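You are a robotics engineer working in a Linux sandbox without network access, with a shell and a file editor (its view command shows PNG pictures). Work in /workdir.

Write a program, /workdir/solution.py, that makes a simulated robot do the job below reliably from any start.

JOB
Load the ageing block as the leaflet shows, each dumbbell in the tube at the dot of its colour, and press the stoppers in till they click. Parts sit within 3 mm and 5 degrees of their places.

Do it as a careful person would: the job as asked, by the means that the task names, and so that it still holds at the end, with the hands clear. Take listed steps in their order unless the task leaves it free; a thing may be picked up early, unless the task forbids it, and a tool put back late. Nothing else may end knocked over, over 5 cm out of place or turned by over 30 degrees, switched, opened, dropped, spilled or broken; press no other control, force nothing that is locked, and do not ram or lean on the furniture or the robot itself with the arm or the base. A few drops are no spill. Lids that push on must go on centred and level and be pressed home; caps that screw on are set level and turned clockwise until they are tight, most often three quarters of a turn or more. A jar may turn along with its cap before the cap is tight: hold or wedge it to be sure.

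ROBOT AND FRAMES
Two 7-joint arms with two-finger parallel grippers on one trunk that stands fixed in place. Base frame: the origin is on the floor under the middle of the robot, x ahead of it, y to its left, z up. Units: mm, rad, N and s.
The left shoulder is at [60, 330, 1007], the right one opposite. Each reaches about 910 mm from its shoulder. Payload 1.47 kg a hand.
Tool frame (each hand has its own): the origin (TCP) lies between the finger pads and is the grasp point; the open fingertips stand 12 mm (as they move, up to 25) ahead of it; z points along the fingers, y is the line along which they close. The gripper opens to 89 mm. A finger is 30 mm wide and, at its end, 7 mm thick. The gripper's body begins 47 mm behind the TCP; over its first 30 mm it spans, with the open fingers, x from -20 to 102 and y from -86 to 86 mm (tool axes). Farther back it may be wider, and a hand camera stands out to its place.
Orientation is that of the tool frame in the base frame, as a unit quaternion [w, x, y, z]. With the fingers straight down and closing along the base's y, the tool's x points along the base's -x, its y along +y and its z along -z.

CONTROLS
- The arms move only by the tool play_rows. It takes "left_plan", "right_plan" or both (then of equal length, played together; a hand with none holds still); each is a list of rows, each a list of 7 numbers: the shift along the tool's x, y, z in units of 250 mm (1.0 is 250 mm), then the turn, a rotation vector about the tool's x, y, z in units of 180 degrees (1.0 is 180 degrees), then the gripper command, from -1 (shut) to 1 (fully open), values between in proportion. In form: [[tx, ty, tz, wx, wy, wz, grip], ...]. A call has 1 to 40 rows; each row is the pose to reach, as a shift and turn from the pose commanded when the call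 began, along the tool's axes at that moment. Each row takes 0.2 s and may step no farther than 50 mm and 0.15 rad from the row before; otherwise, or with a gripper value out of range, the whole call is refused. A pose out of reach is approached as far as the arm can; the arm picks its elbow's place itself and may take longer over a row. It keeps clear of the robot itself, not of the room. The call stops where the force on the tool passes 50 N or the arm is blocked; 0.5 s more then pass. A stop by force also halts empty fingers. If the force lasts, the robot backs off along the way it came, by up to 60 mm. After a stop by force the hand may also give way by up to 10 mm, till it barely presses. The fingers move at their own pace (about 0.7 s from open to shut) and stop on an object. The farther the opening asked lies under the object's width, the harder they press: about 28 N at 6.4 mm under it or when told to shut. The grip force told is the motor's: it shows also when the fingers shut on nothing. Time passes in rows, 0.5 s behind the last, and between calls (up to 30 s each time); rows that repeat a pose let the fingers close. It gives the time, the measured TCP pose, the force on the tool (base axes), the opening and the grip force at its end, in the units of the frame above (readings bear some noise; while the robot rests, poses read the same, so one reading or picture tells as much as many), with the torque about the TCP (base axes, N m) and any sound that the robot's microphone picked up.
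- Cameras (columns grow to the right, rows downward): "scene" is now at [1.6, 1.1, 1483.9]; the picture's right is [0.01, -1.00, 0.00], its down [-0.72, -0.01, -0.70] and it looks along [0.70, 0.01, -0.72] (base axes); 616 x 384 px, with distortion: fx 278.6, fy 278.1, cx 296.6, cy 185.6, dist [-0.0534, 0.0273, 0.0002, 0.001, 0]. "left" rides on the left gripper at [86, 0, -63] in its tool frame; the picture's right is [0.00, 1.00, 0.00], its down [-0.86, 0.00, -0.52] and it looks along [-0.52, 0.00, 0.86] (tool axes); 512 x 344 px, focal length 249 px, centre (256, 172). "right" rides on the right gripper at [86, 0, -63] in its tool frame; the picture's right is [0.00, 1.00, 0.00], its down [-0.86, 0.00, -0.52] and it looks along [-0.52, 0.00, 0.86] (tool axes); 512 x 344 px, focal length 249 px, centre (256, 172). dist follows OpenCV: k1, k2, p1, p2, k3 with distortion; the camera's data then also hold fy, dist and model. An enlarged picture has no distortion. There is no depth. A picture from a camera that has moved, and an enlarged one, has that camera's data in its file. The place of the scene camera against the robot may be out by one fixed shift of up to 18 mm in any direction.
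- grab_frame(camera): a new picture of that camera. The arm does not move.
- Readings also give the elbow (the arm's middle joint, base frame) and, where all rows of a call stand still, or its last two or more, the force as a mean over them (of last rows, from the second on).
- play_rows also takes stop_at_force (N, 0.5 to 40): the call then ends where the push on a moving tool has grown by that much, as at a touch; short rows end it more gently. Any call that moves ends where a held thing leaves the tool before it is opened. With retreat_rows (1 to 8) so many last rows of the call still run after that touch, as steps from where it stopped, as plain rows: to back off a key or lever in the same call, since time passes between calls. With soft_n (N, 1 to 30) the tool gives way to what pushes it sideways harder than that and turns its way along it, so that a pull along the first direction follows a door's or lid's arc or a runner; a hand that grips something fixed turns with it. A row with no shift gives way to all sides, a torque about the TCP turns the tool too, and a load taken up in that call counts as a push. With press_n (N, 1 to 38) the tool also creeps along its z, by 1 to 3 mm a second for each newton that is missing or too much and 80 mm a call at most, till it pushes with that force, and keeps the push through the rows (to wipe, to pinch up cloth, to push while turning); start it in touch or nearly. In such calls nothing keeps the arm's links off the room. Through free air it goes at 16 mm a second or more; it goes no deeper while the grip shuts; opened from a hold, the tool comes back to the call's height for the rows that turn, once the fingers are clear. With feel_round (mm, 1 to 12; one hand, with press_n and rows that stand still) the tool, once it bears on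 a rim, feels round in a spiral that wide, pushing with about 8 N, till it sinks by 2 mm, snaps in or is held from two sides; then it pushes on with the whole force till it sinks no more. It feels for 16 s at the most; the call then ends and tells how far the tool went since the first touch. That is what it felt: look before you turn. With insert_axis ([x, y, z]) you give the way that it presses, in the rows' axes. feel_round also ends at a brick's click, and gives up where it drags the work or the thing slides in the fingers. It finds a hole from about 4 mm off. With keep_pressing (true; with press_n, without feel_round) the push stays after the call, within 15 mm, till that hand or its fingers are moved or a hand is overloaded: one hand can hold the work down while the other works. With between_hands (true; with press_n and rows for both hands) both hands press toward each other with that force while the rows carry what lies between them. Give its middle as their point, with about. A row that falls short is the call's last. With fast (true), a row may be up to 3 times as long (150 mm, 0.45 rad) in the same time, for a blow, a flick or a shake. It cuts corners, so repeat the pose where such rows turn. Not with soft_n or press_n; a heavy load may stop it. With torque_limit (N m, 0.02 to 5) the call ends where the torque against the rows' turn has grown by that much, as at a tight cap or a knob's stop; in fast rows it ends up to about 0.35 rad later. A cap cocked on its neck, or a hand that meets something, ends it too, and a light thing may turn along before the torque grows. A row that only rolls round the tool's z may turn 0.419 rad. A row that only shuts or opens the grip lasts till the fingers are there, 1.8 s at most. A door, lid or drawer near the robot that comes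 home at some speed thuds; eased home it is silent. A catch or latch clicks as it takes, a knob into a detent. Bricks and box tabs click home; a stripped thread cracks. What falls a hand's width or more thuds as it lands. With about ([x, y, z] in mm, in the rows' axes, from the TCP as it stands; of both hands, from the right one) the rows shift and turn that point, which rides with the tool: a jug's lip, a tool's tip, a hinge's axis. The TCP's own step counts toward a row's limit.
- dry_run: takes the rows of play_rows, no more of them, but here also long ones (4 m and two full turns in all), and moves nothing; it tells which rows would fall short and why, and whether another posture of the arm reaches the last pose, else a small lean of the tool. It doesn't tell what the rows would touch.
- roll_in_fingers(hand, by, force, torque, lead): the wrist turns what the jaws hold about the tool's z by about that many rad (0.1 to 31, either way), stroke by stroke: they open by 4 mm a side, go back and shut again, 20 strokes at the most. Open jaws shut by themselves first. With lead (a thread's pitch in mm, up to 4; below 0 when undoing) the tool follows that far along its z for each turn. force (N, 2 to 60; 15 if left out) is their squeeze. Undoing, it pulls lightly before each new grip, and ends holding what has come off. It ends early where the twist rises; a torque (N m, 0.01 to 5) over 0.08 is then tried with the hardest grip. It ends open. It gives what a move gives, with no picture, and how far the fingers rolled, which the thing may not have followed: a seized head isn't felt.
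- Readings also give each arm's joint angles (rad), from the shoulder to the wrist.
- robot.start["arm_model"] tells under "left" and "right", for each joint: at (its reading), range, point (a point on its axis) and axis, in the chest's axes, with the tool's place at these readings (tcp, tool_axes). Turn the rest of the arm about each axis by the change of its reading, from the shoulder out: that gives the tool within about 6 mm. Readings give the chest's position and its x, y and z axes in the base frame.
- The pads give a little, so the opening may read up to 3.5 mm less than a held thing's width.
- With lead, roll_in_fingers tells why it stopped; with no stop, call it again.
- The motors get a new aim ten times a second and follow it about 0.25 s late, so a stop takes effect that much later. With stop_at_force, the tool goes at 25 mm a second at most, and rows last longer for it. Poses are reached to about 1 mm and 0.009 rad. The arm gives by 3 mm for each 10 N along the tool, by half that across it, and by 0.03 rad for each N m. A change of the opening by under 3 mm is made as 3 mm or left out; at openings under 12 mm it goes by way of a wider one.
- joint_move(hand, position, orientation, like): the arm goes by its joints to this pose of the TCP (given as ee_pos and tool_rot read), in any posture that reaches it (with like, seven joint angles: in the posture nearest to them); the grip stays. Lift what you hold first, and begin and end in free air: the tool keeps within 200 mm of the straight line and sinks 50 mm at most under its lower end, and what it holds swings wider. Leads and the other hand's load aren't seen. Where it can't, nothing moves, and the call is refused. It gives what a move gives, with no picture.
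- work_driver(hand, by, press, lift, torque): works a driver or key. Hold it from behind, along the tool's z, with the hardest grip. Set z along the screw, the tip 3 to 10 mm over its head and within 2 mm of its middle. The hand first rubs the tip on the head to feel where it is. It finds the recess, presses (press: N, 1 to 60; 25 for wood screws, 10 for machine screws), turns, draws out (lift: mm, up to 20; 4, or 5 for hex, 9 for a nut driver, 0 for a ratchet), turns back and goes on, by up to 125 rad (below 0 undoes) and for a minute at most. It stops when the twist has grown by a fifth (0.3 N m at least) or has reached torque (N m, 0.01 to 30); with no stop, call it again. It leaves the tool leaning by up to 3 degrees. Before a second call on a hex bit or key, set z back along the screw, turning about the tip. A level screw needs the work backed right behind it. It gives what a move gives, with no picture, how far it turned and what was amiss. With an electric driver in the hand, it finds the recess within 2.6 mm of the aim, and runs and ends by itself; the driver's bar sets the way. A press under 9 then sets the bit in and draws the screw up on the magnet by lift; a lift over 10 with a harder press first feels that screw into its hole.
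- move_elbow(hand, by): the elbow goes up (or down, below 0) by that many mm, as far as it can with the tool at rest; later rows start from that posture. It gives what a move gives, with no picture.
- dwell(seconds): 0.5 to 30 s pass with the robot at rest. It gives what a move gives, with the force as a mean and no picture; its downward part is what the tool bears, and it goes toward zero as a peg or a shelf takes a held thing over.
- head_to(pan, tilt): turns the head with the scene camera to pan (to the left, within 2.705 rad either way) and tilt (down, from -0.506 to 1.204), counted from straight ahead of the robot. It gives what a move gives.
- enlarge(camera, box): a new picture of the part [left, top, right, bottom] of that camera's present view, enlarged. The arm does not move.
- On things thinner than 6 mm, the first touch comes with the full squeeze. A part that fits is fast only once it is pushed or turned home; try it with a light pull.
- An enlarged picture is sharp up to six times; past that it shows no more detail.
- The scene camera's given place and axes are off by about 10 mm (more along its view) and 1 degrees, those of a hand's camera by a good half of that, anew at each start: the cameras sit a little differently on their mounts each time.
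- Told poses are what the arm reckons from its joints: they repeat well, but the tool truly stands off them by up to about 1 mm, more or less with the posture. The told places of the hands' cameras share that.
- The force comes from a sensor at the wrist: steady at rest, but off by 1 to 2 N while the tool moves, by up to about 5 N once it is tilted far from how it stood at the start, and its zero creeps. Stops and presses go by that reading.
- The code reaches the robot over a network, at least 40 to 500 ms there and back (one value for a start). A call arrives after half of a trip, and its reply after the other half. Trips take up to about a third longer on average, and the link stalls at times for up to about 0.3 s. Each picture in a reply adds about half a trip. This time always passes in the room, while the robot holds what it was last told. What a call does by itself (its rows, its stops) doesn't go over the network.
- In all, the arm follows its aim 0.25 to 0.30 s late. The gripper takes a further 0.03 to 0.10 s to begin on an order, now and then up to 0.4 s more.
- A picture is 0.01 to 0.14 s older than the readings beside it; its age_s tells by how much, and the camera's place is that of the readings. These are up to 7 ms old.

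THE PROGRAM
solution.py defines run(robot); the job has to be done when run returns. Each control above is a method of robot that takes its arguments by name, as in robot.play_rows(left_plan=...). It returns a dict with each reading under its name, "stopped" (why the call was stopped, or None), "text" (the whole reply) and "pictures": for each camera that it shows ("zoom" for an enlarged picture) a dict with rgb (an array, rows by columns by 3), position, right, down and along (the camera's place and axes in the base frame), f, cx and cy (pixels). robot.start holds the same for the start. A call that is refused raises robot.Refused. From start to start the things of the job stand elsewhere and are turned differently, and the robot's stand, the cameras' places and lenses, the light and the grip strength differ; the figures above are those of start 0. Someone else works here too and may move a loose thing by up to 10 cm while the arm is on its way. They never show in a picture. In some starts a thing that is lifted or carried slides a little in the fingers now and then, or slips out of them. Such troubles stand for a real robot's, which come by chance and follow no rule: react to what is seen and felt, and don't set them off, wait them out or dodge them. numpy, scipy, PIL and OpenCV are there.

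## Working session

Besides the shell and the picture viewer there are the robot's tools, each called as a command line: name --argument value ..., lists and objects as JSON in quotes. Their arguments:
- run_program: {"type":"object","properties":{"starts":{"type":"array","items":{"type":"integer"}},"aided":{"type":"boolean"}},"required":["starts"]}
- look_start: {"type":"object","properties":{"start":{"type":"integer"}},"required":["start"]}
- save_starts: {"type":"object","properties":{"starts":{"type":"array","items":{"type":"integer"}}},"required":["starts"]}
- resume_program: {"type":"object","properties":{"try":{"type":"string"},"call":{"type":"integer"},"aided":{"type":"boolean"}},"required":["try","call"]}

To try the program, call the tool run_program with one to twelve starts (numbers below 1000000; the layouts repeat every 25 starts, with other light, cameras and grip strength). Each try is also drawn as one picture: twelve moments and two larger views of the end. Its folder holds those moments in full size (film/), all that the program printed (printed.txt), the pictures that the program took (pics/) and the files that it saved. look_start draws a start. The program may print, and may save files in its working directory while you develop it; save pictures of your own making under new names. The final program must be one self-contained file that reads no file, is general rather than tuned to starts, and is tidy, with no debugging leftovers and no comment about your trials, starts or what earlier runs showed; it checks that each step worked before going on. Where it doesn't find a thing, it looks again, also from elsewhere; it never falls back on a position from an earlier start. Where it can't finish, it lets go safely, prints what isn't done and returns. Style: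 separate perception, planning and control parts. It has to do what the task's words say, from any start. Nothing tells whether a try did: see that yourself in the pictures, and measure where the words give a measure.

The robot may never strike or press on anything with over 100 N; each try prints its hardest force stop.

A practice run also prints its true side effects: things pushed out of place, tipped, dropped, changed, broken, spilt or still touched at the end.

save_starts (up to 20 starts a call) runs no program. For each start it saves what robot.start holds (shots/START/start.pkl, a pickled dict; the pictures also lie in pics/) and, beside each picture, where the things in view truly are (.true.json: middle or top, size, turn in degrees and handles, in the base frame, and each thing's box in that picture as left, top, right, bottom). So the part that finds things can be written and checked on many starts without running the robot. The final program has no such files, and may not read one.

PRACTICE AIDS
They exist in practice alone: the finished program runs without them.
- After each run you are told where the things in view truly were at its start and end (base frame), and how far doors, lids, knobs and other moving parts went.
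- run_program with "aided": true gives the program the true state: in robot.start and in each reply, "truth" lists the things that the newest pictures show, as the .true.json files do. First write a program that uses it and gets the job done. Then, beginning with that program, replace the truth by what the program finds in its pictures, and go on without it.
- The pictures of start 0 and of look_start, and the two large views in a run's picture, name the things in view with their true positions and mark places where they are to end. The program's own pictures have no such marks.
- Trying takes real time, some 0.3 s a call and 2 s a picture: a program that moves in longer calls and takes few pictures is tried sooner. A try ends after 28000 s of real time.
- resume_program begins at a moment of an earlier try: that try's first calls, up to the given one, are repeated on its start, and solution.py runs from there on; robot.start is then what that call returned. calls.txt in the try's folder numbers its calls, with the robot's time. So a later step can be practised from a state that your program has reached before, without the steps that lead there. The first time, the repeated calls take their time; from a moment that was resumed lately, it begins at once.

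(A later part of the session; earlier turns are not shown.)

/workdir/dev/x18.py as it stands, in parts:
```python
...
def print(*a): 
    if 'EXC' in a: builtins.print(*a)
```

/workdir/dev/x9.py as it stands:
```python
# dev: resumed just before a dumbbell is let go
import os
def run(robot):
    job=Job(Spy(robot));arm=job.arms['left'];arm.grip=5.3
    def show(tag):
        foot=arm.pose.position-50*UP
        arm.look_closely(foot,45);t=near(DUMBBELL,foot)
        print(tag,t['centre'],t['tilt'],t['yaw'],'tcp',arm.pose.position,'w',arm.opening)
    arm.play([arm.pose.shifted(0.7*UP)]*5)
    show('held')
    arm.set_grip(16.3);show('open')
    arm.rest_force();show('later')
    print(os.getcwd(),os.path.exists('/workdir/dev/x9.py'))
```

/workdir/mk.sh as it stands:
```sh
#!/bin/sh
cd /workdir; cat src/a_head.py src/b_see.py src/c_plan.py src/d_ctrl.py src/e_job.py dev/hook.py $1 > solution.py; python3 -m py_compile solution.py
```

```bash
cd /workdir && sed -n 1,340p src/e_job.py
```

```text
class Surveyor:
    """Looks with the hands' cameras and keeps the layout up to date."""

    def __init__(self, arms, layout):
        self.arms, self.layout = arms, layout

    def use(self, side):
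        """One arm works at a time."""
        for arm in self.arms.values():
            if arm.side != side:
                arm.park()
        if self.arms[side].rests_at is PARKED[side]:
            self.arms[side].get_ready()
        return self.arms[side]

    def look_down(self, target, distance, swing=0.0, plumb=False):
        """Brings the camera that gets there best over a target."""
        views = {side: plan_view(side, target, distance, self.layout.obstacles(), swing, plumb) for side in SIDES}
        side = min(SIDES, key=lambda side: views[side][1] + flat_distance(target, SHOULDERS[side]) / 1000)
        arm, pose = self.use(side), views[side][0]
        if not arm.travel(pose):
            arm.get_ready()
            arm.travel(pose)
        arm.rest_force()
        return arm

    def survey(self):
        for arm in self.arms.values():
            arm.unwind(PARKED[arm.side])
            arm.park()
        self.find_block()
        bench = np.mean([self.calibrate(side) for side in SIDES])
        block = self.layout.places["block"]
        block[2] = bench
        for name, usual in (("tray", -1), ("rack", 1)):
            self.find(name, [np.array([WORK_SPOT[0], block[1] + usual * y, bench]) for y in (280, 170, 420, -280)])

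    def find_block(self):
        """A first, rough place of the block, and with it the height of the bench."""
        for side, y in (("left", 110), ("right", -110), ("left", 300), ("right", -300)):
            arm = self.use(side)
            arm.move(Pose(np.array([WORK_SPOT[0] - 50, y, 1200]), tool_axes(-0.3 * np.sign(y), PLUMB_VIEW)))
            view = arm.look()
            place, score = max((search(view, FIXTURES["block"], WORK_SPOT + [0, y, z], 260, 3, ALL_ROUND)
                                for z in (-20, 0, 20)), key=lambda found: found[1])
            log('block', place, score)
            if score > 0.65:
                self.layout.places["block"] = place
                return
        raise Setback("the block wasn't found")

    def calibrate(self, side):
        """Finds how a hand's camera sits on its mount, from views of the block; gives the height of the bench."""
        for _ in range(ATTEMPTS):
            arm, block, views, places = self.use(side), self.layout.places["block"], [], []
            for pose in plan_calibration(side, block[:3] + BLOCK_TOP * UP, self.layout.obstacles()):
                arm.move(pose)
                arm.rest_force()
                view = arm.look()
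                rough = search(view, FIXTURES["block"], block[:3], 35, 2, block[3] + np.radians(np.arange(-6, 7, 2)))[0]
                place, share = refine(view, BLOCK_FACE, rough, free=(0, 1, 2, 3))
                if share > 0.6:
                    views.append(view)
                    places.append(place)
            arm.park()
            if len(views) >= 6:
                correction, block, misfit = calibrate(views, places)
                log('cal', side, len(views), correction[:3], correction[3:] * 1e3, block, '%.2f' % misfit)
                if misfit < 0.25:
                    arm.correction, self.layout.places["block"] = correction, block
                    return block[2]
            self.find_block()
        raise Setback("the cameras couldn't be set right")

    def find(self, name, spots):
        """Seeks a fixture from over each spot in turn and measures it from straight above; gives that view."""
        for spot in spots:
            for _ in range(3):
                view = self.look_down(spot + BLOCK_TOP * UP, 280).look()
                place = see_fixture(view, name, spot)
                if place is None:
                    break
                if flat_distance(place[:3], spot) < 40:
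                    self.layout.places[name] = place
                    return view
                spot = place[:3]
        raise Setback(f"the {name} wasn't found")

    def find_again(self, name):
        known = self.layout.places[name][:3]
        return self.find(name, [known + shift for shift in ([0, 0, 0], [0, 100, 0], [0, -100, 0], [-70, 0, 0])])

    def pair_colours(self):
        """For each hole the slot of the dumbbell that has its dot's colour."""
        view = self.find_again("rack")
        tabs = [view.colour(in_base(self.layout.places["rack"], TAB_LINE + top))
                for (kind, _), top in self.layout.stock.items() if kind is DUMBBELL]
        view = self.find_again("block")
        middles = in_base(self.layout.places["block"], DOTS + BLOCK_TOP * UP)
        dots = [view.colour(rings(4, middle).points) for middle in middles]
        log('colours', match_colours(dots, tabs), *np.round(dots), *np.round(tabs))
        return match_colours(dots, tabs)

    def follow(self, arm, name):
        """Measures a fixture from where the hand is, so that the hand's own errors drop out; False if it is hidden."""
        known = self.layout.places[name]
        place = follow_fixture(arm.look(), name, known)
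        if place is None:
            return False
        self.layout.places[name] = place
        if np.linalg.norm((place - known) * [1, 1, 0, 100]) > 10:
            raise Setback(f"the {name} has moved")
        return True

    def locate(self, arm, kind, top, yaw=0.0):
        return see_part(arm.look_closely(top, kind.width + 40), kind, top, 6, yaw)

    def look_into_tube(self, seat):
        """How far the dumbbell's top and its foot are off its seat, or None."""
        for swing in (0.0, 0.6):
            arm = self.look_down(self.layout.seat_top(DUMBBELL, seat), 190, swing, plumb=True)
            self.follow(arm, "block")
            middle = self.layout.seat_top(DUMBBELL, seat)
            seen = see_dumbbell(arm.look_closely(middle, 45), middle)
            if seen:
                return seen
        return None

    def off_centre(self, kind, name, spot):
        """From straight above: how far a part's top is off a spot on a fixture, or None if it isn't there."""
        arm = self.look_down(in_base(self.layout.places[name], spot), 170, plumb=True)
        self.follow(arm, name)
        top = in_base(self.layout.places[name], spot)
        seen = self.locate(arm, kind, top)
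        return None if seen is None else seen - top

    def off_seat(self, kind, seat):
        return self.off_centre(kind, "block", kind.seats[seat] + kind.seated_top * UP)

    def is_seated(self, kind, seat):
        return (self.look_into_tube(seat) if kind is DUMBBELL else self.off_seat(kind, seat)) is not None

    def mouth_offset(self, kind, seat):
        """Tubes have play in the block, so the mouth that takes a stopper or a pipe is off the seat's middle."""
        offset = self.off_seat({STOPPER: TUBE, VENT: STOPPER}[kind], seat) if kind in (STOPPER, VENT) else None
        log('  mouth', offset)
        return np.zeros(3) if offset is None else offset

    def slant(self, kind):
        """Where a part's lower end is against its top. The thermometer leans in its slot, and stays so when held."""
        if kind is not THERMOMETER:
            return np.zeros(3)
        offset = self.off_centre(kind, kind.board, kind.slots[0] + kind.stock_top * UP)
        log('  slant', offset)
        return np.zeros(3) if offset is None else -1.6 * offset / max(np.linalg.norm(offset) / 2, 1)

    def find_part(self, kind, slot):
        """Seeks a part in its slot and then elsewhere. One that isn't found is struck from the stock."""
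        self.find_again(kind.board)
        self.layout.lying.pop((kind, slot), None)
        known = self.layout.stock_top(kind, slot)
        top = self.locate(self.look_down(known, 230), kind, known, self.layout.places[kind.board][3])
        if top is not None:
            self.layout.note_stock(kind, slot, top)
        elif not (self.find_lying if kind in SILHOUETTES else self.find_standing)(kind, slot):
            del self.layout.stock[kind, slot]

    def find_standing(self, kind, slot):
        """Seeks a part that can stand free all round its slot, on its board and on the bench."""
        known = self.layout.stock_top(kind, slot)
        others = [self.layout.stock_top(*part) for part in self.layout.stock if part[0] is kind and part[1] != slot]
        others += [self.layout.seat_top(*part) for part in self.layout.loaded if part[0] is kind]
        for shift in ([0, 0, 0], [0, 80, 0], [0, -80, 0], [-70, 0, 0], [60, 0, 0]):
            arm = self.look_down(known + shift, 230)
            view = arm.look()
            top = see_part(view, kind, known, 130, taken=others)
            if top is not None:
                on_board = self.layout.floor_at(top) > self.layout.bench
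                height = self.layout.bench + (kind.stock_top if on_board else kind.length)
                sight = (top - view.position) * (height - view.position[2]) / (top - view.position)[2]
                top = self.locate(arm, kind, view.position + sight)
            if top is not None:
                self.layout.note_stock(kind, slot, top)
                return True
        return False

    def find_lying(self, kind, slot):
        """Seeks a slim part that has fallen, all the way from its board to the block."""
        board, block = (self.layout.places[name][:3] for name in (kind.board, "block"))
        for x, share in itertools.product((0, 90, -110), (0.5, 0, 1)):
            spot = board + share * (block - board) + [x, 0, AXIS_WHEN_LYING[kind] + BOARD_TOP / 2]
            arm = self.look_down(spot, 260)
            rough = see_lying(arm.look(), kind, spot, 180)
            if rough is not None and self.locate_lying(arm, kind, slot, rough):
                return True
        return False

    def locate_lying(self, arm, kind, slot, rough):
        middle = np.r_[rough[:2], self.layout.floor_at(rough[:3]) + AXIS_WHEN_LYING[kind]]
        place = see_lying(arm.look_closely(middle, 130), kind, middle, 12)
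        if place is not None:
            self.layout.lying[kind, slot] = place
        return place is not None


class Handling:
    """What one hand does with one part."""

    def __init__(self, surveyor, grasp, kind, slot):
        self.surveyor, self.layout, self.arm = surveyor, surveyor.layout, surveyor.use(grasp.side)
        self.grasp, self.kind, self.slot = grasp, kind, slot

    def holds(self):
        width = self.grasp.width
        return self.arm.grip < width and max(width - 3, 1.5) < self.arm.opening < width + 1.5

    def check_hold(self):
        if not self.holds():
            raise Setback("it isn't in the fingers")

    @property
    def source(self):
        return self.layout.stock_top(self.kind, self.slot)

    def visit_board(self):
        self.arm.swing_to(backed_off(self.grasp.raised(self.source, TAKE), CLEAR_HEIGHT))
        self.surveyor.follow(self.arm, self.kind.board)

    def approach(self, goal):
        """Goes over the part; False if the arm couldn't take it from there to the goal."""
        arm, grasp = self.arm, self.grasp
        arm.get_ready()
        start, end = grasp.raised(self.source, TAKE), grasp.raised(goal, LEAVE)
        entry = backed_off(start, CLEAR_HEIGHT)
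        route = [grasp.pose(self.source, TAKE), start, swing_between(start, end), end,
                 grasp.pose(goal + grasp.fall * UP, LEAVE), end]
        if not arm.can_follow(swing_between(arm.pose, entry), entry, start, *route):
            log('  dry run failed')
            return False
        self.visit_board()
        arm.grip = grasp.width + SPARE_TO_TAKE
        arm.go(grasp.raised(self.source, TAKE), grasp.pose(self.source + (grasp.depth + 22) * UP, TAKE))
        return arm.can_follow(*route)

    def pick(self):
        arm, grasp, kind = self.arm, self.grasp, self.kind
        top = self.surveyor.locate(arm, kind, self.source, self.layout.places[kind.board][3])
        if top is None:
            raise Setback("it isn't where it was")
        self.layout.note_stock(kind, self.slot, top)
        arm.settle(grasp.pose(top + (grasp.depth + 4) * UP, TAKE))
        if arm.feel_down(grasp.pose(top, TAKE), 5, step=2.5) > 2.5:
            raise Setback("the fingers met something")
        arm.settle(grasp.pose(top, TAKE))
        arm.set_grip(grasp.width - 4 if kind is STOPPER else max(grasp.width - 7, 0))
        self.check_hold()
        arm.go(self.over(top, TAKE, kind.holder_top), step=4)
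        arm.go(grasp.raised(top, TAKE), step=20)
        self.check_hold()

    def foot_offset(self, slant):
        """Where the held part's lower end is against where it would be if the part hung straight.

        A dumbbell that hangs by its edges is centred by the pads and can only swing ahead or back.
        """
        arm, grasp = self.arm, self.grasp
        if self.kind is DUMBBELL and grasp.width == DUMBBELL.width:
            foot = arm.pose.position - grasp.positions(DUMBBELL.length * UP, arm.pose.heading)
            seen, forward = see_foot(arm.look_closely(foot, 30), foot, arm.pose.heading), level(arm.pose.heading)
            if seen is not None:
                return 0.7 * ((seen - foot) @ forward) * forward
        return turn((grasp.headings[LEAVE] - grasp.headings[TAKE]) * UP) @ slant

    def bring(self, top, stage, mouth):
        """Carries the part over a place and sinks till its lower end is a little above the mouth there."""
        self.arm.swing_to(self.grasp.raised(top, stage), step=30)
        if not self.arm.move(self.over(top, stage, mouth), step=8, stop_at_force=6):
            raise Setback("something is in the way")
        self.check_hold()

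    def over(self, top, stage, mouth):
        return self.grasp.pose(np.r_[top[:2], self.layout.bench + mouth + self.kind.length + self.grasp.depth], stage)

    def sight_block(self, top, mouth):
        """Measures the block from over the goal or, where the hand hides it there, from a little farther back."""
        grasp, heading = self.grasp, self.grasp.headings[LEAVE]
        if self.surveyor.follow(self.arm, "block"):
            return
        obstacles = self.layout.obstacles(without=(self.source, top))
        for behind in top - np.outer((60, 120), level(heading)):
            if (way_is_clear(replace(grasp, headings=(heading, heading)), self.kind, top, behind, obstacles)
                    and self.arm.can_follow(grasp.raised(top, LEAVE), grasp.raised(behind, LEAVE))):
                self.rise()
                self.arm.go(grasp.raised(behind, LEAVE), step=20)
                log('  stepped back')
                if self.surveyor.follow(self.arm, "block"):
                    break
        if flat_distance(self.arm.pose.position, grasp.raised(top, LEAVE).position) > 20:
            self.bring(top, LEAVE, mouth)

    def insert(self, top, stage, mouth):
        """Lowers the part home; where it lands on the rim, it tries all round."""
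        arm, grasp = self.arm, self.grasp
        for offset in [np.zeros(3)] + [radius * level(k * np.pi / 3) for radius in (1, 2.2, 3.5) for k in range(6)]:
            arm.settle(self.over(top + offset, stage, mouth))
            short = arm.sink(grasp.pose(top + offset, stage))
            log('  insert', offset, '%.1f' % short, arm.force)
            self.check_hold()
            if short < min(grasp.depth, self.layout.bench + mouth + self.kind.length - top[2]) - 2:
                return
        raise Setback("it didn't go in")

    def release(self):
        self.arm.set_grip(max(self.grasp.width + SPARE_TO_LEAVE, 12.5))
        self.arm.go(self.arm.pose.shifted((self.grasp.depth + 15) * UP), step=8)

    def let_go(self, top):
        """Leaves the part in its seat. One that has still to fall is let go from rest, so that it falls straight."""
        if self.grasp.fall:
            self.arm.settle(self.grasp.pose(top, LEAVE))
            self.arm.rest_force()
        self.release()

    def press(self, top, most):
        """Presses a stopper down with the corners of the fingertips; tells whether it clicked.

        The arm yields sideways under load. That would rock the tube and the dumbbell in it, so it is taken out.
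        """
        arm, axes = self.arm, self.grasp.pose(top, LEAVE).axes
        corner = np.array([-PAD_HALF_WIDTH, 0, finger_length(PRESS_OPENING)])
        arm.set_grip(PRESS_OPENING)
        arm.settle(Pose(top + 4 * UP - axes @ corner, axes))
        zero, start = arm.rest_force(), arm.pose.point(corner)
        sent, shift, loads, drifts = np.zeros(3), -5 * UP, [], []
        for _ in range(20):
            arm.creep(shift)
            sent, force, moved = sent + shift, arm.force - zero, arm.pose.point(corner) - start
            clicked = "snap" in arm.text
```

```bash
cd /workdir && sed -n 340,661p src/e_job.py
```

```text
            clicked = "snap" in arm.text
            if clicked or force[2] > most or moved[2] < -11:
                break
            loads.append(force[2])
            drifts.append(moved - sent - SIDE_GIVE * force)
            shift = (plan_counter_shift(loads, drifts, force[2] + 3.3) - sent) * FLAT - 3 * UP
        log('  press', clicked, force)
        arm.creep(moved[2] * UP - sent, 3 * UP)
        arm.go(arm.pose.shifted(22 * UP))
        arm.set_grip(self.grasp.width + SPARE_TO_LEAVE)
        return clicked

    def draw_upright(self, top, way):
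        """Sets the held pipe's end lightly on a leaning dumbbell's top and draws that top along the way."""
        arm = self.arm
        for inward in (2.0, 3.5):
            contact = top + inward * unit(way) + self.kind.length * UP
            arm.settle(self.over(contact, LEAVE, DUMBBELL.mouth))
            if arm.feel_down(self.grasp.pose(contact + 4 * UP, LEAVE), 3, step=2.5) < 12:
                break
        else:
            raise Setback("the pipe didn't get into the tube")
        zero = arm.rest_force()
        for _ in range(12):
            arm.play([arm.pose.shifted(-0.8 * UP)] * 3)
            if arm.force[2] - zero[2] > 2.2:
                break
        log('  touch', arm.pose.position - self.grasp.pose(contact, 1).position, arm.force - zero)
        self.dbg('touch')
        arm.play([arm.pose.shifted(way * min(k / 14, 1)) for k in range(1, 18)])
        log('  drawn', way, arm.pose.position - self.grasp.pose(contact, 1).position, arm.force - zero)
        self.dbg('drawn')
        arm.go(arm.pose.shifted(5 * UP), step=0.7)
        self.dbg('lifted')
        arm.go(self.over(contact + way, LEAVE, DUMBBELL.mouth), step=4)

    def lever_tube(self, mouth, way):
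        """Tips a tube along the way with the held pipe. Over the rim of its hole, its foot then slides back."""
        arm, inside = self.arm, self.grasp.pose(mouth + (self.kind.length - 10) * UP, LEAVE)
        if arm.feel_down(inside, 3, step=2.5) > 3:
            raise Setback("the pipe didn't get into the tube")
        arm.go(inside.shifted(7 * way), step=2)
        arm.move(inside.shifted(15 * way), step=0.4, stop_at_force=4)
        log('  levered', (arm.pose.position - inside.position) @ way, arm.force, arm.stopped)
        self.dbg('levered')
        arm.go(inside.shifted(5 * way), step=0.3)
        self.dbg('eased')

    def put_back(self):
        """Returns the part to where it was taken from, as deep as it will go."""
        with suppress(Setback):
            self.arm.swing_to(self.grasp.raised(self.source, TAKE), step=30)
            self.visit_board()
        with suppress(Setback):
            self.bring(self.source, TAKE, self.kind.holder_top)
        with suppress(Setback):
            self.insert(self.source, TAKE, self.kind.holder_top)
        self.release()

    def rise(self):
        height = self.grasp.raised(np.zeros(3), TAKE).position[2]
        if self.arm.pose.position[2] < height - 2:
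            self.arm.move(self.arm.pose.at_height(height), step=20)

    def finish(self):
        """Leaves the hand empty and clear of everything."""
        if self.holds():
            self.rise()
            self.put_back()
        elif self.arm.grip < self.grasp.width:
            self.arm.set_grip(max(self.arm.opening, self.grasp.width) + SPARE_TO_LEAVE)
        self.rise()


class Retrieval(Handling):
    """What one hand does with a part that lies: it takes it with plumb fingers and carries it with level ones."""

    def way_down(self):
        """Poses with plumb fingers: at the parking place, high over the part, low over it and on it."""
        place = self.layout.lying[self.kind, self.slot]
        heading = self.grasp.headings[TAKE] + wrapped(place[3] - self.grasp.headings[TAKE], np.pi)
        way = plan_descent(self.arm.side, self.grasp.over_lying(self.kind, place[:3], heading))
        return [Pose(PARKED[self.arm.side].position, way[0].axes), *way]

    def approach(self, goal):
        arm, grasp = self.arm, self.grasp
        arm.get_ready()
        end, way = grasp.raised(goal, LEAVE), self.way_down()
        if not arm.can_follow(swing_between(arm.pose, end), end, grasp.pose(goal + grasp.fall * UP, LEAVE), end):
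            log('  dry run failed (leave)')
            return False
        arm.park()
        arm.unwind(way[0])
        log('  way', arm.can_follow(*way), arm.q)
        return arm.can_follow(*way)

    def touch_floor(self):
        """Sinks till the fingertips all but rest on what the part lies on."""
        *_, high, low, pose = self.way_down()
        self.arm.go(high)
        self.arm.go(low, pose.shifted(12 * UP), step=5, stop_at_force=5)
        self.arm.settle(pose.shifted(12 * UP))
        if self.arm.feel_down(pose.shifted(-3 * UP), 3) > 5:
            raise Setback("the fingers met something")
        self.arm.go(self.arm.pose.shifted(0.3 * UP))

    def pick(self):
        arm = self.arm
        arm.go(self.way_down()[1])
        arm.rest_force()
        if not self.surveyor.locate_lying(arm, self.kind, self.slot, self.layout.lying[self.kind, self.slot]):
            raise Setback("it isn't where it lay")
        arm.set_grip(RETRIEVAL_OPENING)
        self.touch_floor()
        arm.set_grip(max(self.grasp.width - 7, 0))
        self.check_hold()
        self.dbg('gripped')
        arm.go(arm.pose.shifted(12 * UP), step=4)
        arm.go(*self.way_down()[-2::-1], step=25)
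        self.dbg('up')
        arm.unwind(READY[arm.side])
        self.check_hold()

    def put_back(self):
        """Lays the part down where it lay."""
        with suppress(Setback):
            self.arm.swing_to(READY[self.arm.side])
            self.arm.unwind(self.way_down()[0])
            self.touch_floor()
        self.release()

    def rise(self):
        """Plumb fingers go back up the way they came."""
        if self.arm.pose.axes[2, 2] < -0.9:
            for pose in self.way_down()[-2::-1]:
                if pose.position[2] > self.arm.pose.position[2]:
                    self.arm.move(pose, step=25)
            self.arm.unwind(PARKED[self.arm.side])
        super().rise()


class Job:
    """Loads the block step by step."""

    def __init__(self, robot):
        self.arms = {side: Arm(robot, side) for side in SIDES}
        self.layout = Layout()
        self.surveyor = Surveyor(self.arms, self.layout)
        self.dumbbell_slots = []
        self.hand, self.tried = None, []
        self.shifted, self.standing, self.clicked = set(), set(), set()

    def slots(self, kind):
        return [slot for other, slot in self.layout.stock if other is kind]

    @contextmanager
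    def holding(self, kind, slots, goal):
        """Picks a part, in a new way if one has failed before; whatever happens then, the hand ends empty and clear."""
        lying = [slot for slot in slots if (kind, slot) in self.layout.lying]
        options = [(grasp, slot) for slot in slots
                   for grasp in (plan_retrievals if slot in lying else plan_grasps)(self.layout, kind, slot, goal)]
        for _ in range(min(len(options), 20)):
            options.sort(key=lambda option: option[0].cost + 15 * self.tried.count(option[0].style))
            grasp, slot = options.pop(0)
            self.tried.append(grasp.style)
            log(kind.name, slot, f"{grasp.side} t{np.degrees(grasp.tilt):.0f} h{np.degrees(grasp.headings[0]):.0f}>{np.degrees(grasp.headings[1]):.0f} c{grasp.cost:.0f} w{grasp.width} z{grasp.height:.0f} f{grasp.fall}")
            self.hand = (Retrieval if slot in lying else Handling)(self.surveyor, grasp, kind, slot)
            try:
                if self.hand.approach(goal):
                    self.hand.pick()
                    yield self.hand
                    return
            finally:
                self.hand.finish()
        self.hand = None
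        raise Setback("there is none within reach")

    def transfer(self, kind, seat):
        """One attempt at taking a part from its slot to its seat."""
        slots = [slot for slot in self.slots(kind) if kind is not DUMBBELL or slot == self.dumbbell_slots[seat]]
        aside, slant = self.surveyor.mouth_offset(kind, seat), self.surveyor.slant(kind)
        with self.holding(kind, slots, self.layout.seat_top(kind, seat)) as hand:
            hand.bring(self.layout.seat_top(kind, seat) + aside, LEAVE, kind.mouth)
            hand.sight_block(self.layout.seat_top(kind, seat) + aside, kind.mouth)
            top = self.layout.seat_top(kind, seat) + aside
            aim = top + hand.grasp.fall * UP - hand.foot_offset(slant)
            hand.insert(aim, LEAVE, kind.mouth)
            hand.let_go(aim)
            if kind is STOPPER:
                self.press_home(seat, top)
            if kind is not DUMBBELL:
                seen = self.surveyor.locate(hand.arm, kind, top)
                if seen is None or flat_distance(seen, top) > 4:
                    raise Setback("the hand's camera doesn't show it in its seat")
        if kind is DUMBBELL and not self.surveyor.is_seated(kind, seat):
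            raise Setback("it isn't seen in its tube")

    def load(self, kind, seat):
        """Brings one part into its seat; after a setback it looks at how things stand and tries again."""
        self.tried = []
        for _ in range(ATTEMPTS):
            self.hand = None
            try:
                self.transfer(kind, seat)
                break
            except Setback as why:
                log('!! SETBACK', kind.name, seat, why)
                print(f"Setback with {kind.name} {seat + 1}: {why}. Looking again.")
            self.surveyor.find_again("block")
            if self.hand and self.surveyor.is_seated(kind, seat):
                break
            if self.hand:
                self.surveyor.find_part(kind, self.hand.slot)
        else:
            raise Setback("all attempts failed")
        del self.layout.stock[kind, self.hand.slot]
        self.layout.loaded.add((kind, seat))

    def press_home(self, seat, top):
        if any(self.hand.press(top, most) for most in (30, 36, 40)):
            self.clicked.add(seat)

    def press_again(self, seat):
        """Goes back to a stopper that sits in its tube's mouth but hasn't been heard to click."""
        top = self.layout.seat_top(STOPPER, seat) + self.surveyor.mouth_offset(VENT, seat)
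        arm = self.surveyor.use(self.hand.grasp.side)
        if arm.travel(self.hand.grasp.pose(top + 30 * UP, LEAVE)):
            self.press_home(seat, top)
            self.hand.rise()

    @contextmanager
    def pipe_over(self, seat, aside):
        """Holds a vent pipe over a tube, to serve as a tool; it goes back to its slot afterwards."""
        goal = self.layout.seat_top(DUMBBELL, seat) + VENT.length * UP
        try:
            with self.holding(VENT, self.slots(VENT), goal) as hand:
                hand.bring(goal + aside, LEAVE, DUMBBELL.mouth)
                hand.sight_block(goal + aside, DUMBBELL.mouth)
                yield hand
        except Setback:
            if self.hand:
                self.surveyor.find_part(VENT, self.hand.slot)
            raise

    def right_dumbbell(self, seat, top, foot):
        """Draws a leaning dumbbell's top over its foot."""
        lean = unit(top - foot)
        way = (np.clip(foot @ lean, -6, 5) - top @ lean) * lean
        with self.pipe_over(seat, top) as hand:
            hand.draw_upright(self.layout.seat_top(DUMBBELL, seat) + top, way)

    def centre_dumbbell(self, seat, offset):
        """Brings a dumbbell nearer to its place by shifting its tube within the play of the hole."""
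        self.shifted.add(seat)
        with self.pipe_over(seat, np.zeros(3)) as hand:
            hand.lever_tube(self.layout.seat_top(TUBE, seat), unit(offset))

    def stand_up(self, seat):
        """Looks down a tube and puts the dumbbell right if need be; tells whether it then stands in the middle.

        While it falls back the same way, it is drawn a little farther past its foot each time.
        """
        beyond, self.tried = None, []
        for attempts_left in range(2 * ATTEMPTS, -1, -1):
            with logged():
                seen = self.surveyor.look_into_tube(seat)
                if seen is None:
                    return False
                top, foot = seen
                if flat_distance(top, foot) > 1:
                    lean = unit(top - foot)
                    beyond = lean * (0 if beyond is None else np.clip(beyond @ lean - 1.2, -2.4, 2.4))
                    if attempts_left:
                        self.right_dumbbell(seat, top, foot + beyond)
                elif flat_distance(top, 0) > TOLERANCE - 1 and seat not in self.shifted and attempts_left > 2:
                    self.centre_dumbbell(seat, top)
                else:
                    return flat_distance(top, 0) < TOLERANCE
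        return False

    def step(self, kind, seat):
        """One part of the leaflet's list. A dumbbell is checked once more before its tube is shut."""
        if kind is STOPPER and self.stand_up(seat):
            self.standing.add(seat)
        self.load(kind, seat)
        if kind is DUMBBELL:
            self.stand_up(seat)
        if kind is STOPPER and seat not in self.clicked:
            self.press_again(seat)

    def run(self):
        self.surveyor.survey()
        self.dumbbell_slots = self.surveyor.pair_colours()
        order = plan_order(self.layout)
        if order != KINDS:
            print("The thermometer goes in before its turn: later on the hand couldn't get at its hole.")
        for kind in order:
            for seat in plan_seats(self.layout, kind):
                try:
                    self.step(kind, seat)
                except Setback as why:
                    print(f"Giving up {kind.name} {seat + 1}: {why}.")

    def wind_up(self):
        """Takes the hands clear and tells what isn't done."""
        for arm in self.arms.values():
            arm.park()
        shut = [seat for seat in range(len(HOLES)) if (STOPPER, seat) in self.layout.loaded]
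        flaws = [f"{kind.name} {seat + 1} isn't loaded"
                 for kind in KINDS for seat in range(len(kind.seats)) if (kind, seat) not in self.layout.loaded]
        flaws += [f"dumbbell {seat + 1} wasn't seen upright and centred" for seat in shut if seat not in self.standing]
        flaws += [f"stopper {seat + 1} didn't click" for seat in shut if seat not in self.clicked]
        print(f"Not done: {'; '.join(flaws)}." if flaws else "The block is loaded.")


def run(robot):
    job = Job(robot)
    try:
        job.run()
    except (Setback, robot.Refused) as why:
        print(f"Can't go on: {why}.")
    job.wind_up()
```

```bash
cd /workdir && cat dev/inspect_end.py dev/hook.py dev/rig.py; ls dev; for d in runs/087_start* runs/088_start*; do echo $d; tail -1 $d/calls.txt; done
```

```text
# dev: resumed at the end of a try; reports the true offsets (mm, block axes) and tilts of every part
def run(robot):
    job=Job(Spy(robot));L=job.layout;seen={}
    def take():
        for t in G['truth']: seen[t['name'],tuple(t['centre'])]=t
    G['truth']=robot.grab_frame(camera='scene')['truth'];take()
    B=[t for t in G['truth'] if t['name']=='ageing block'][0]
    L.places['block']=b=np.array([*B['centre'][:2],830,np.radians(B['yaw'])]);L.stock={};L.loaded={(k,s) for k in KINDS for s in range(len(k.seats))}
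    mid=in_base(b,np.array([-23,8,70.]));opts=[]
    for y in (150,300,450,600):
        for side,sg in zip(SIDES,(1,-1)):
            p=np.array([400.,sg*y,1080.]);h=np.arctan2(*(mid-p)[1::-1]);opts.append((abs(abs(wrapped(h-b[3],np.pi))-0.9),side,Pose(p,tool_axes(h,np.radians(76)))))
    for c,side,pose in sorted(opts,key=lambda o:o[0]):
        arm=job.surveyor.use(side);arm.get_ready()
        if not arm.can_follow(pose): continue
        arm.move(pose);arm.rest_force();arm.look();take()
        for k in range(4): arm.look_closely(L.seat_top(DUMBBELL,k)-10*UP,70);take()
        arm.park()
        if sum(n=='small dumbbell' for n,_ in seen)>=4: break
    for kind in KINDS:
        o=[]
        for s in range(len(kind.seats)):
            c=L.seat_top(kind,s)-kind.length/2*UP;T=[t for (n,p),t in seen.items() if n==NAMES[kind] and np.linalg.norm(p-c)<20]
            if not T: o.append('?');continue
            e=(T[-1]['centre']-c)@turn(b[3]*UP)
            o.append('(%.1f,%.1f)/%d'%(*e[:2],T[-1]['tilt']) if kind is DUMBBELL else '%.1f/%d'%(np.linalg.norm(e),T[-1]['tilt']))
        print(kind.name,*o,end='; ')
    pickle.dump(G['snaps'],open('snaps.pkl','wb'))

# ---- dev instrumentation (truth only used for logging)
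import pickle,time,traceback,zlib
np.set_printoptions(precision=2,suppress=True,linewidth=220)
_logf=open('log.txt','w');RES=[];G={'truth':[],'clock':0,'job':None,'snaps':[]}
def log(*a): _logf.write('%6.1f '%G['clock']+' '.join(map(str,a))+'\n');_logf.flush()
NAMES={TUBE:'ageing tube',DUMBBELL:'small dumbbell',STOPPER:'stopper',VENT:'vent pipe',THERMOMETER:'dial thermometer'}
def near(kind,X):
    t=[t for t in G['truth'] if t['name']==NAMES[kind]]
    return min(t,key=lambda t:np.linalg.norm(np.array(t['centre'])-X)) if t else None
_note=Arm.note
def note(s,reply):
    _note(s,reply);G['truth']=reply.get('truth') or G['truth'];G['clock']=reply['clock'];s.q=reply[s.side+'_joint angles']
    h=[l for l in s.text.split('\n') if 'heard' in l]
    if h and 'snap' not in h[0]: log('   HEARD',h);RES.append('heard')
    if s.stopped and 'as was asked' not in s.stopped: log('   STOPPED',s.stopped,s.pose.position,s.q)
    if 'out of reach' in s.text: log('   SHORT',s.pose.position,s.q)
Arm.note=note
class Spy:
    def __init__(s,r): s._r=r
    def __getattr__(s,n):
        f=getattr(s._r,n)
        if n not in('grab_frame','enlarge'): return f
        def g(**k):
            reply=f(**k);a=G['job'].arms[k['camera']];G['truth']=reply.get('truth') or G['truth']
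            for p in reply['pictures'].values():
                q=dict(p);q['rgb']=cv2.imencode('.png',p['rgb'])[1]
                G['snaps'].append(dict(clock=G['clock'],pic=q,side=a.side,corr=a.correction,truth=G['truth'],pose=(a.pose.position,a.pose.axes),w=a.opening,places={k:v.copy() for k,v in G['job'].layout.places.items()},tag=G.get('tag','')))
            return reply
        return g
def held(h,tag):
    arm,g,kind=h.arm,h.grasp,h.kind
    a,u=grip_offset(g.width,g.depth,g.tilt);c=arm.pose.position-(a+g.inset)*level(arm.pose.heading)-(u+kind.length/2)*UP;t=near(kind,c)
    if t:
        d=np.array(t['centre'])-c
        if np.linalg.norm(d)<45:
            log('  held',tag,d,t['tilt'],'w',arm.opening)
            if 4.5<np.linalg.norm(d) or t['tilt']>3: RES.append('slid(%s%.0f/%d)'%(kind.name[:4],d[2],t['tilt']))
def wrap(cls,name,before=None,after=None):
    f=getattr(cls,name)
    def g(s,*a,**k):
        old=G.get('tag','');G['tag']=old+'/'+name+''.join(':'+x.name[:4] for x in a if isinstance(x,Kind) and name=='load')
        try:
            if before: before(s,*a)
            r=f(s,*a,**k)
            if after: after(s,r,*a)
            return r
        finally: G['tag']=old
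    setattr(cls,name,g)
def state(kind,seat):
    L=G['job'].layout;c=L.seat_top(kind,seat)-kind.length/2*UP;t=near(kind,c)
    if t and np.linalg.norm(t['centre']-c)<24: return np.array(t['centre'])-c,t['tilt'],round(wrapped(t['yaw']-np.degrees(L.places['block'][3]),180))
def placed(s,r,kind,seat):
    st=state(kind,seat);log('  placed',kind.name,seat,st)
    if kind in (STOPPER,VENT):
        d=state(DUMBBELL,seat)
        if d and d[1]>3: RES.append('LEANS%d'%seat)
def looked(s,r,seat):
    st=state(DUMBBELL,seat);log('  looked',seat,r,'TRUE',st)
    if 'stand_up' in G['tag']: RES.append(('?' if r is None else 'L' if (r[1]-r[0]).any() else 'U')+('%d'%st[1] if st else ''))
def dbg(h,tag):
    if tag in('levered','eased'): h.arm.look()
    for k in (DUMBBELL,TUBE):
        t=near(k,h.arm.pose.position)
        if t: log('    ',tag,k.name,t['centre'],t['tilt'],t['yaw'])
Handling.dbg=dbg
_log=log
def log(*a):
    _log(*a)
    if a[0]=='  stepped back': RES.append('back')
    if str(a[0]).startswith('  insert') and np.any(a[1]): RES.append('ring')
    if str(a[0]).startswith('!!'): RES.append('SB(%s)'%' '.join(map(str,a[1:]))[:40])
wrap(Handling,'insert',before=lambda s,*a:held(s,'insert'));wrap(Job,'load',after=placed);wrap(Surveyor,'look_into_tube',after=looked)
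wrap(Job,'stand_up');wrap(Handling,'approach',after=lambda s,r,*a:r or RES.append('dry'));wrap(Handling,'foot_offset');wrap(Handling,'pick');wrap(Handling,'put_back')
for n in ('follow','locate','find','calibrate','find_part'): wrap(Surveyor,n)
_run=run;_init=Job.__init__
def init(s,r): _init(s,r);G['job']=s
Job.__init__=init
def closing(robot):
    job=G['job'];L=job.layout;b=L.places['block'];mid=in_base(b,np.array([-23,8,70.]));G['tag']='closing';opts=[]
    for y in (150,300,450,600):
        for side,sg in zip(SIDES,(1,-1)):
            p=np.array([400.,sg*y,1080.]);h=np.arctan2(*(mid-p)[1::-1]);opts.append((abs(abs(wrapped(h-b[3],np.pi))-0.75),side,Pose(p,tool_axes(h,np.radians(76)))))
    for c,side,pose in sorted(opts,key=lambda o:o[0]):
        arm=job.surveyor.use(side)
        arm.get_ready()
        if arm.can_follow(pose):
            arm.move(pose);arm.rest_force();arm.look()
            for k in range(4): arm.look_closely(L.seat_top(DUMBBELL,k)-10*UP,70)
            arm.park();break
    G['truth']=robot.grab_frame(camera='scene').get('truth') or []
    RES.append('END%s'%[(lambda st:st and (st[1],round(float(np.hypot(*st[0][:2])))))(state(DUMBBELL,k)) for k in range(4)])
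def run(robot):
    try:
        _run(Spy(robot));closing(robot)
    except Exception as e: log(traceback.format_exc());print('EXC',repr(e)[:80])
    pickle.dump(G['snaps'],open('snaps.pkl','wb'))
    print(*RES,'t=%.0f'%G['clock'])
@contextmanager
def logged():
    try: yield
    except Setback as why: log('!! SETBACK stand',why)
import os,random,json
def restore(robot,stage):
    n=int(os.getcwd().split('start')[-1]);ST=pickle.load(open('/workdir/dev/states2.pkl','rb'))[n][stage]
    job=Job(Spy(robot));L=job.layout
    L.places={k:np.array(v) for k,v in ST['places'].items()}
    for s,c in ST['corr'].items(): job.arms[s].correction=np.array(c)
    for k in KINDS[:1+['tube','dumbbell','stopper'].index(stage)]:
        for i in range(4): L.loaded.add((k,i));del L.stock[k,i]
    job.dumbbell_slots=[2,0,3,1]
    return job,n
def restore_at(robot,d,clock,loaded):
    S=[s for s in pickle.load(open('/workdir/runs/'+d+'/snaps.pkl','rb')) if s['clock']<=clock]
    job=Job(Spy(robot));L=job.layout;L.places={k:np.array(v) for k,v in S[-1]['places'].items()}
    for s in S: job.arms[s['side']].correction=s['corr']
    job.dumbbell_slots=[2,0,3,1]
    for k,i in loaded: L.loaded.add((k,i));del L.stock[k,job.dumbbell_slots[i] if k is DUMBBELL else i]
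    return job
base0.py
base1.py
cal.pkl
collect.py
dbg.py
dbias.py
dl.sh
dlook.py
drop.py
drops.jsonl
dstat.py
dtrack.py
dwide.py
fing.py
glass.py
hook.py
inspect_end.py
layouts.pkl
lib.py
lifts.jsonl
mkst2.py
mkstate.py
mkstates.py
modes.json
mv.py
p0.py
peek.py
pl.py
pmap.py
rig.py
sn.py
snaps.py
sshift.py
st12.pkl
stage.txt
state.py
states.pkl
states2.pkl
t1.py
t10.py
t11.py
t12.py
t13.py
t2.py
t3.py
t4.py
t5.py
t6.py
t7.py
t8.py
t9.py
t_cal.py
t_geo.py
t_hue.py
t_plan.py
t_ret.py
t_th.py
t_th2.py
t_th3.py
t_th4.py
t_which.py
table.py
tjob.py
tl.py
trials.json
tubeviews.pkl
turnblock.py
variants.json
when.py
x1.py
x10.py
x11.py
x12.py
x13.py
x14.py
x15.py
x16.py
x17.py
x18.py
x19.py
x2.py
x3.py
x4.py
x5.py
x6.py
x7.py
x8.py
x9.py
runs/087_start17
1085 1728.5 s play_rows
runs/087_start18
984 1832.9 s play_rows
runs/087_start19
982 1477.5 s play_rows
runs/087_start20
967 1461.9 s play_rows
runs/088_start21
931 1594.8 s play_rows
runs/088_start22
1018 1663.6 s play_rows
runs/088_start23
1079 1934.4 s play_rows
runs/088_start24
899 1494.7 s play_rows
```

```bash
cd /workdir && cat dev/when.py; cat dev/pmap.py; ls runs/088_start21 | head; sed -n 470,520p runs/088_start21/calls.txt; cat dev/x14.py | head -60
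```

```text
# usage: when.py RUNDIR name x y radius  -> changes in truth of the thing near (x,y)
exec(open('dev/lib.py').read())
S=pickle.load(open(sys.argv[1]+'/snaps.pkl','rb'));n=sys.argv[2];p=np.array([float(sys.argv[3]),float(sys.argv[4])]);last=None
for s in S:
    o=[(t['centre'],t['tilt'],t['yaw']) for t in s['truth'] if t['name']==n and np.linalg.norm(np.array(t['centre'][:2])-p)<float(sys.argv[5])]
    if o and o!=last: print('%.0f'%s['clock'],s['tag'][-40:],o)
    if o: last=o
    elif len(sys.argv)>6: print('%.0f'%s['clock'],'-')
import glob,json,numpy as np,os,sys
def pmap(d):
    calls={int(l.split()[0]):l.split()[1:] for l in open(d+'/calls.txt') if l[0].isdigit()}
    F=sorted(glob.glob(d+'/pics/*.json'),key=lambda f:int(os.path.basename(f).split('_')[0]))
    pc=[k for k,v in calls.items() if v[2] in('grab_frame','enlarge')]
    return [(os.path.basename(f)[:-5],k,float(calls[k][0]),np.array(json.load(open(f))['position'])) for f,k in zip(F[3:],pc)]
if __name__=='__main__':
    for n,k,t,p in pmap(sys.argv[1]):
        if float(sys.argv[2])<t<float(sys.argv[3]): print(n,k,t,p.round(),end=' | ')
calls.txt
film
film.png
pics
printed.txt
solution.py
470 836.8 s play_rows
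471 837.8 s play_rows
472 840.0 s play_rows
473 841.0 s play_rows
474 842.0 s play_rows
475 843.0 s play_rows
476 844.1 s play_rows
477 846.1 s play_rows
478 847.5 s play_rows
479 849.5 s play_rows
480 852.5 s play_rows
481 853.9 s play_rows
482 854.1 s grab_frame
483 854.8 s dry_run
484 855.9 s play_rows
485 857.5 s play_rows
486 857.7 s grab_frame
487 859.5 s play_rows
488 860.9 s play_rows
489 861.9 s play_rows
490 862.9 s play_rows
491 863.9 s play_rows
492 864.9 s play_rows
493 871.6 s play_rows
494 873.2 s play_rows
495 874.8 s play_rows
496 876.0 s play_rows
497 877.0 s play_rows
498 878.0 s play_rows
499 879.0 s play_rows
500 880.0 s play_rows
501 881.4 s play_rows
502 884.2 s play_rows
503 886.4 s play_rows
504 888.8 s play_rows
505 891.0 s play_rows
506 893.2 s play_rows
507 895.4 s play_rows
508 897.6 s play_rows
509 899.9 s play_rows
510 902.1 s play_rows
511 910.3 s play_rows
512 911.4 s play_rows
513 913.0 s play_rows
514 913.3 s enlarge
515 915.0 s play_rows
516 916.6 s play_rows
517 917.8 s play_rows
518 919.2 s play_rows
519 919.4 s grab_frame
520 920.0 s enlarge
# dev: all stoppers in; presses again and again, lifting off in several ways; notes how the dumbbell rocks
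def run(robot):
    job,n=restore(robot,'stopper');L=job.layout;R=turn(L.places['block'][3]*UP);rnd=random.SystemRandom();modes=json.load(open('/workdir/dev/modes.json'))
    corner = np.array([-PAD_HALF_WIDTH, 0, finger_length(PRESS_OPENING)])
    for seat in range(4):
        top=L.seat_top(STOPPER,seat);L.stock[STOPPER,0]=STOPPER.slots[rnd.randrange(4)]+34*UP
        gs=plan_grasps(L,STOPPER,0,top);del L.stock[STOPPER,0]
        g=gs[0];arm=job.surveyor.use(g.side)
        if not arm.travel(g.pose(top+30*UP,LEAVE)): continue
        job.surveyor.follow(arm,'block');top=job.surveyor.locate(arm,STOPPER,L.seat_top(STOPPER,seat))
        if top is None: continue
        axes=g.pose(top,LEAVE).axes;arm.set_grip(PRESS_OPENING);o=[]
        def tilt(): return [t['tilt'] for t in robot.grab_frame(camera=g.side)['truth'] if t['name']=='small dumbbell' and flat_distance(t['centre'],top)<20]
        for mode in [m for _ in range(3) for m in rnd.sample(modes,len(modes))]:
            arm.settle(Pose(top + 4 * UP - axes @ corner, axes))
            zero, start = arm.rest_force(), arm.pose.point(corner)
            sent, shift, loads, drifts = np.zeros(3), -5 * UP, [], []
            for _ in range(20):
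                arm.creep(shift)
                sent, force, moved = sent + shift, arm.force - zero, arm.pose.point(corner) - start
                if force[2] > 20: break
                loads.append(force[2])
                drifts.append(moved - sent - SIDE_GIVE * force)
                shift = (plan_counter_shift(loads, drifts, force[2] + 3.3) - sent) * FLAT - 3 * UP
            if False:
                for _ in range(4):
                    if np.linalg.norm(force[:2])<0.3: break
                    shift=force*FLAT*0.9;arm.creep(shift);sent,force=sent+shift,arm.force-zero
            back=moved[2]*UP-sent
            back=back+R@[mode[1]*rnd.choice([-1,1]),mode[2]*rnd.choice([-1,1]),0];c=mode[3]
            arm.play([arm.pose.shifted(back*k/c) for k in range(1,c+1)]+[arm.pose.shifted(back+UP*k*min(20/c,3)) for k in (1,2,3)[:3 if c>10 else 1]])
            t=tilt()+tilt()+tilt();o.append(mode[0]+''.join(map(str,t)))
            open('/workdir/dev/lifts.jsonl','a').write(json.dumps(dict(n=n,seat=seat,mode=mode,t=t,F=(force@R).tolist(),back=(back@R).tolist()))+'\n')
            if not t or t[-1]>3: break
        print(seat,g.side[0],round(np.degrees(g.tilt)),*o,end='; ')
        arm.go(arm.pose.shifted(20*UP))
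```

```bash
cd /workdir && for f in dev/x1[0-5].py dev/x9.py dev/x8.py; do echo "== $f"; head -3 $f | cut -c1-200; done; cat dev/variants.json | head -c 600; echo; cat dev/x11.py; cat dev/x12.py
```

```text
== dev/x10.py
# dev: four drops with one of several ways of letting go
import os,random,json
def restore(robot,n_kinds=1):
== dev/x11.py
# dev: many drops of one dumbbell into a bare hole of the block
import os,random,json
exec(open('/workdir/dev/x10.py').read().split('VARIANTS')[0])
== dev/x12.py
# dev: from four dropped dumbbells on: tube shifts, stoppers, pipes
import os
exec(open('/workdir/dev/x10.py').read().split('VARIANTS')[0])
== dev/x13.py
# dev: from the hand over a stopper: presses with a growing sideways error at lift-off, till the dumbbell falls
import json
def run(robot):
== dev/x14.py
# dev: all stoppers in; presses again and again, lifting off in several ways; notes how the dumbbell rocks
def run(robot):
    job,n=restore(robot,'stopper');L=job.layout;R=turn(L.places['block'][3]*UP);rnd=random.SystemRandom();modes=json.load(open('/workdir/dev/modes.json'))
== dev/x15.py
def run(robot):
    job=restore_at(robot,'060_start132',635,[(TUBE,k) for k in range(4)]+[(DUMBBELL,0),(DUMBBELL,2)]);L=job.layout
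    p=np.array([687,285,833.]);arm=job.surveyor.look_down(p,150,plumb=True);arm.look();arm.look_closely(p,100)
== dev/x9.py
# dev: resumed just before a dumbbell is let go
import os
def run(robot):
== dev/x8.py
# dev: lets go of a stopper at different moments, to exercise the recovery
PLAN=['over','sunk','high']
_ins=Handling.insert
[{"name":"d28","depth":28,"gap":1.8}]

# dev: many drops of one dumbbell into a bare hole of the block
import os,random,json
exec(open('/workdir/dev/x10.py').read().split('VARIANTS')[0])
TRIALS=json.load(open('/workdir/dev/trials.json'))
def run(robot):
    job,n=restore(robot,0);L=job.layout;rnd=random.SystemRandom();kind=DUMBBELL
    C=L.seat_top(kind,2)-3.5*UP;res={}
    with job.holding(kind,[3],L.seat_top(kind,2)) as hand:
        hand.bring(C,LEAVE,BLOCK_TOP);hand.insert(C,LEAVE,BLOCK_TOP);hand.release()
        arm,g0=hand.arm,hand.grasp;h=g0.headings[1];fw,sw=level(h),level(h+np.pi/2)
        def look():
            arm.look_closely(C-20*UP,60);t=near(kind,C);return np.array(t['centre'])+37.5*UP-C,t
        def gp(top,depth,dh=0.): return replace(g0,depth=depth,headings=(h+dh,h+dh)).pose(top,1)
        def vp(top,V,dh=0.):
            t=np.radians(V.get('tilt',31));u=V.get('u',0);A=tool_axes(h+dh,t);rise=u*np.tan(t) if u>0 else -u/np.tan(t)
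            return Pose(top-(V['depth']+rise)*UP-u*level(h+dh)-A@[-15,0,finger_length(12.3)],A)
        def take(P):
            arm.grip=24;arm.go(arm.pose.at_height(max(arm.pose.position[2],P.position[2]+28)),P.shifted(28*UP));arm.go(P,step=8);arm.settle(P);arm.set_grip(G.get('shut',5.3))
        try:
          for V in TRIALS:
            d,t=look()
            for _ in range(7):
                if t['tilt']<2: break
                log('   erect',d,t['tilt'],t['yaw'])
                if abs(d@sw)>abs(d@fw):
                    P=gp(C+d*FLAT,20);arm.grip=70;arm.go(P.shifted(40*UP),P);arm.go(gp(C,20));arm.set_grip(5.3);arm.go(gp(C+3*UP,20));arm.feel_down(gp(C-3*UP,20),2);arm.set_grip(20);arm.go(arm.pose.shifted(30*UP))
                else:
                    mid=np.array(t['centre']);rot=np.radians(t['tilt'])*np.sign(d@fw)*sw
                    take(gp(mid+37.5*UP,12,wrapped(np.radians(t['yaw']+90)-h,np.pi)).turned(rot,mid))
                    arm.go(gp(C+4*UP,12),step=5);arm.feel_down(gp(C-3*UP,12),2);arm.set_grip(20);arm.go(arm.pose.shifted(25*UP))
                robot.dwell(seconds=1.5);d,t=look()
            if t['tilt']>=2: res['lost']='';break
            G['shut']=V.get('shut',5.3);take(vp(C+d*FLAT+V.get('e',0)*sw,V,wrapped(np.radians(t['yaw']+90)-h,np.pi)))
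            Q=vp(C+(V['fall']+rnd.uniform(0,2))*UP,V);arm.go(Q,step=8);arm.settle(Q);arm.rest_force()
            G['tag']='held'+V['name'];d0,t0=look();G['tag']=''
            w0=arm.opening
            for w in V.get('open',[16.3]): arm.set_grip(w);log('    grip',w,arm.opening,[l for l in arm.text.split('\n') if 'left_finger' in l])
            robot.dwell(seconds=2);d1,t1=look();e=d1-d0
            log(V['name'],'z %.1f'%(arm.pose.position[2]-vp(C,V).position[2]),'held',d0,t0['tilt'],'thin %.1f wide %.1f'%(e@fw,e@sw),t1['tilt'],t1['yaw']-t0['yaw'],'w',w0,'yaw %.1f'%np.degrees(wrapped(np.radians(t0['yaw']+90)-h,np.pi)))
            res[V['name']]=res.get(V['name'],'')+'%.0f%s '%(round(e@sw)+0.,'L' if t1['tilt']>1 else '')
        except Exception as e: log(traceback.format_exc());print('EXC',repr(e)[:60])
        arm.set_grip(24)
    pickle.dump(G['snaps'],open('snaps.pkl','wb'))
    for k,v in res.items(): print(k,v)
# dev: from four dropped dumbbells on: tube shifts, stoppers, pipes
import os
exec(open('/workdir/dev/x10.py').read().split('VARIANTS')[0])
def run(robot):
    job,n=restore(robot,2);L=job.layout;R=turn(L.places['block'][3]*UP)
    def rims(tag):
        o=[job.surveyor.off_seat(TUBE if (STOPPER,k) not in L.loaded else STOPPER,k) for k in range(4)]
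        print(tag,*['None' if x is None else '(%.1f,%.1f)'%tuple((x@R)[:2]) for x in o])
    try:
        rims('before')
        for k in range(4): print(k,job.stand_up(k),end='; ')
        rims('shifted')
        for k in plan_seats(L,STOPPER): job.step(STOPPER,k)
        rims('stoppered')
    except Exception as e: log(traceback.format_exc());print('EXC',repr(e)[:80])
    pickle.dump(G['snaps'],open('snaps.pkl','wb'));print(*RES,job.shifted,job.standing,'t=%.0f'%G['clock'])
```

```bash
cd /workdir && cat > dev/probe.py <<'EOF'
# dev: resumed anywhere; tells the truth about dumbbells, tubes and stoppers as the cameras show them
def run(robot):
    print(robot.start['text'][:600].replace('\n',' | '))
    seen={}
    for cam in ('right','left','scene'):
        for t in robot.grab_frame(camera=cam)['truth']:
            if t['name'] in('small dumbbell','ageing tube','stopper','ageing block'): seen[t['name'],tuple(t['centre'])]=t
    for (n,c),t in seen.items(): print(n[-8:],c,t['tilt'],t['yaw'],end='; ')
EOF
./mk.sh dev/probe.py; cat runs/088_start21/printed.txt
```

```text
The block is loaded.
```

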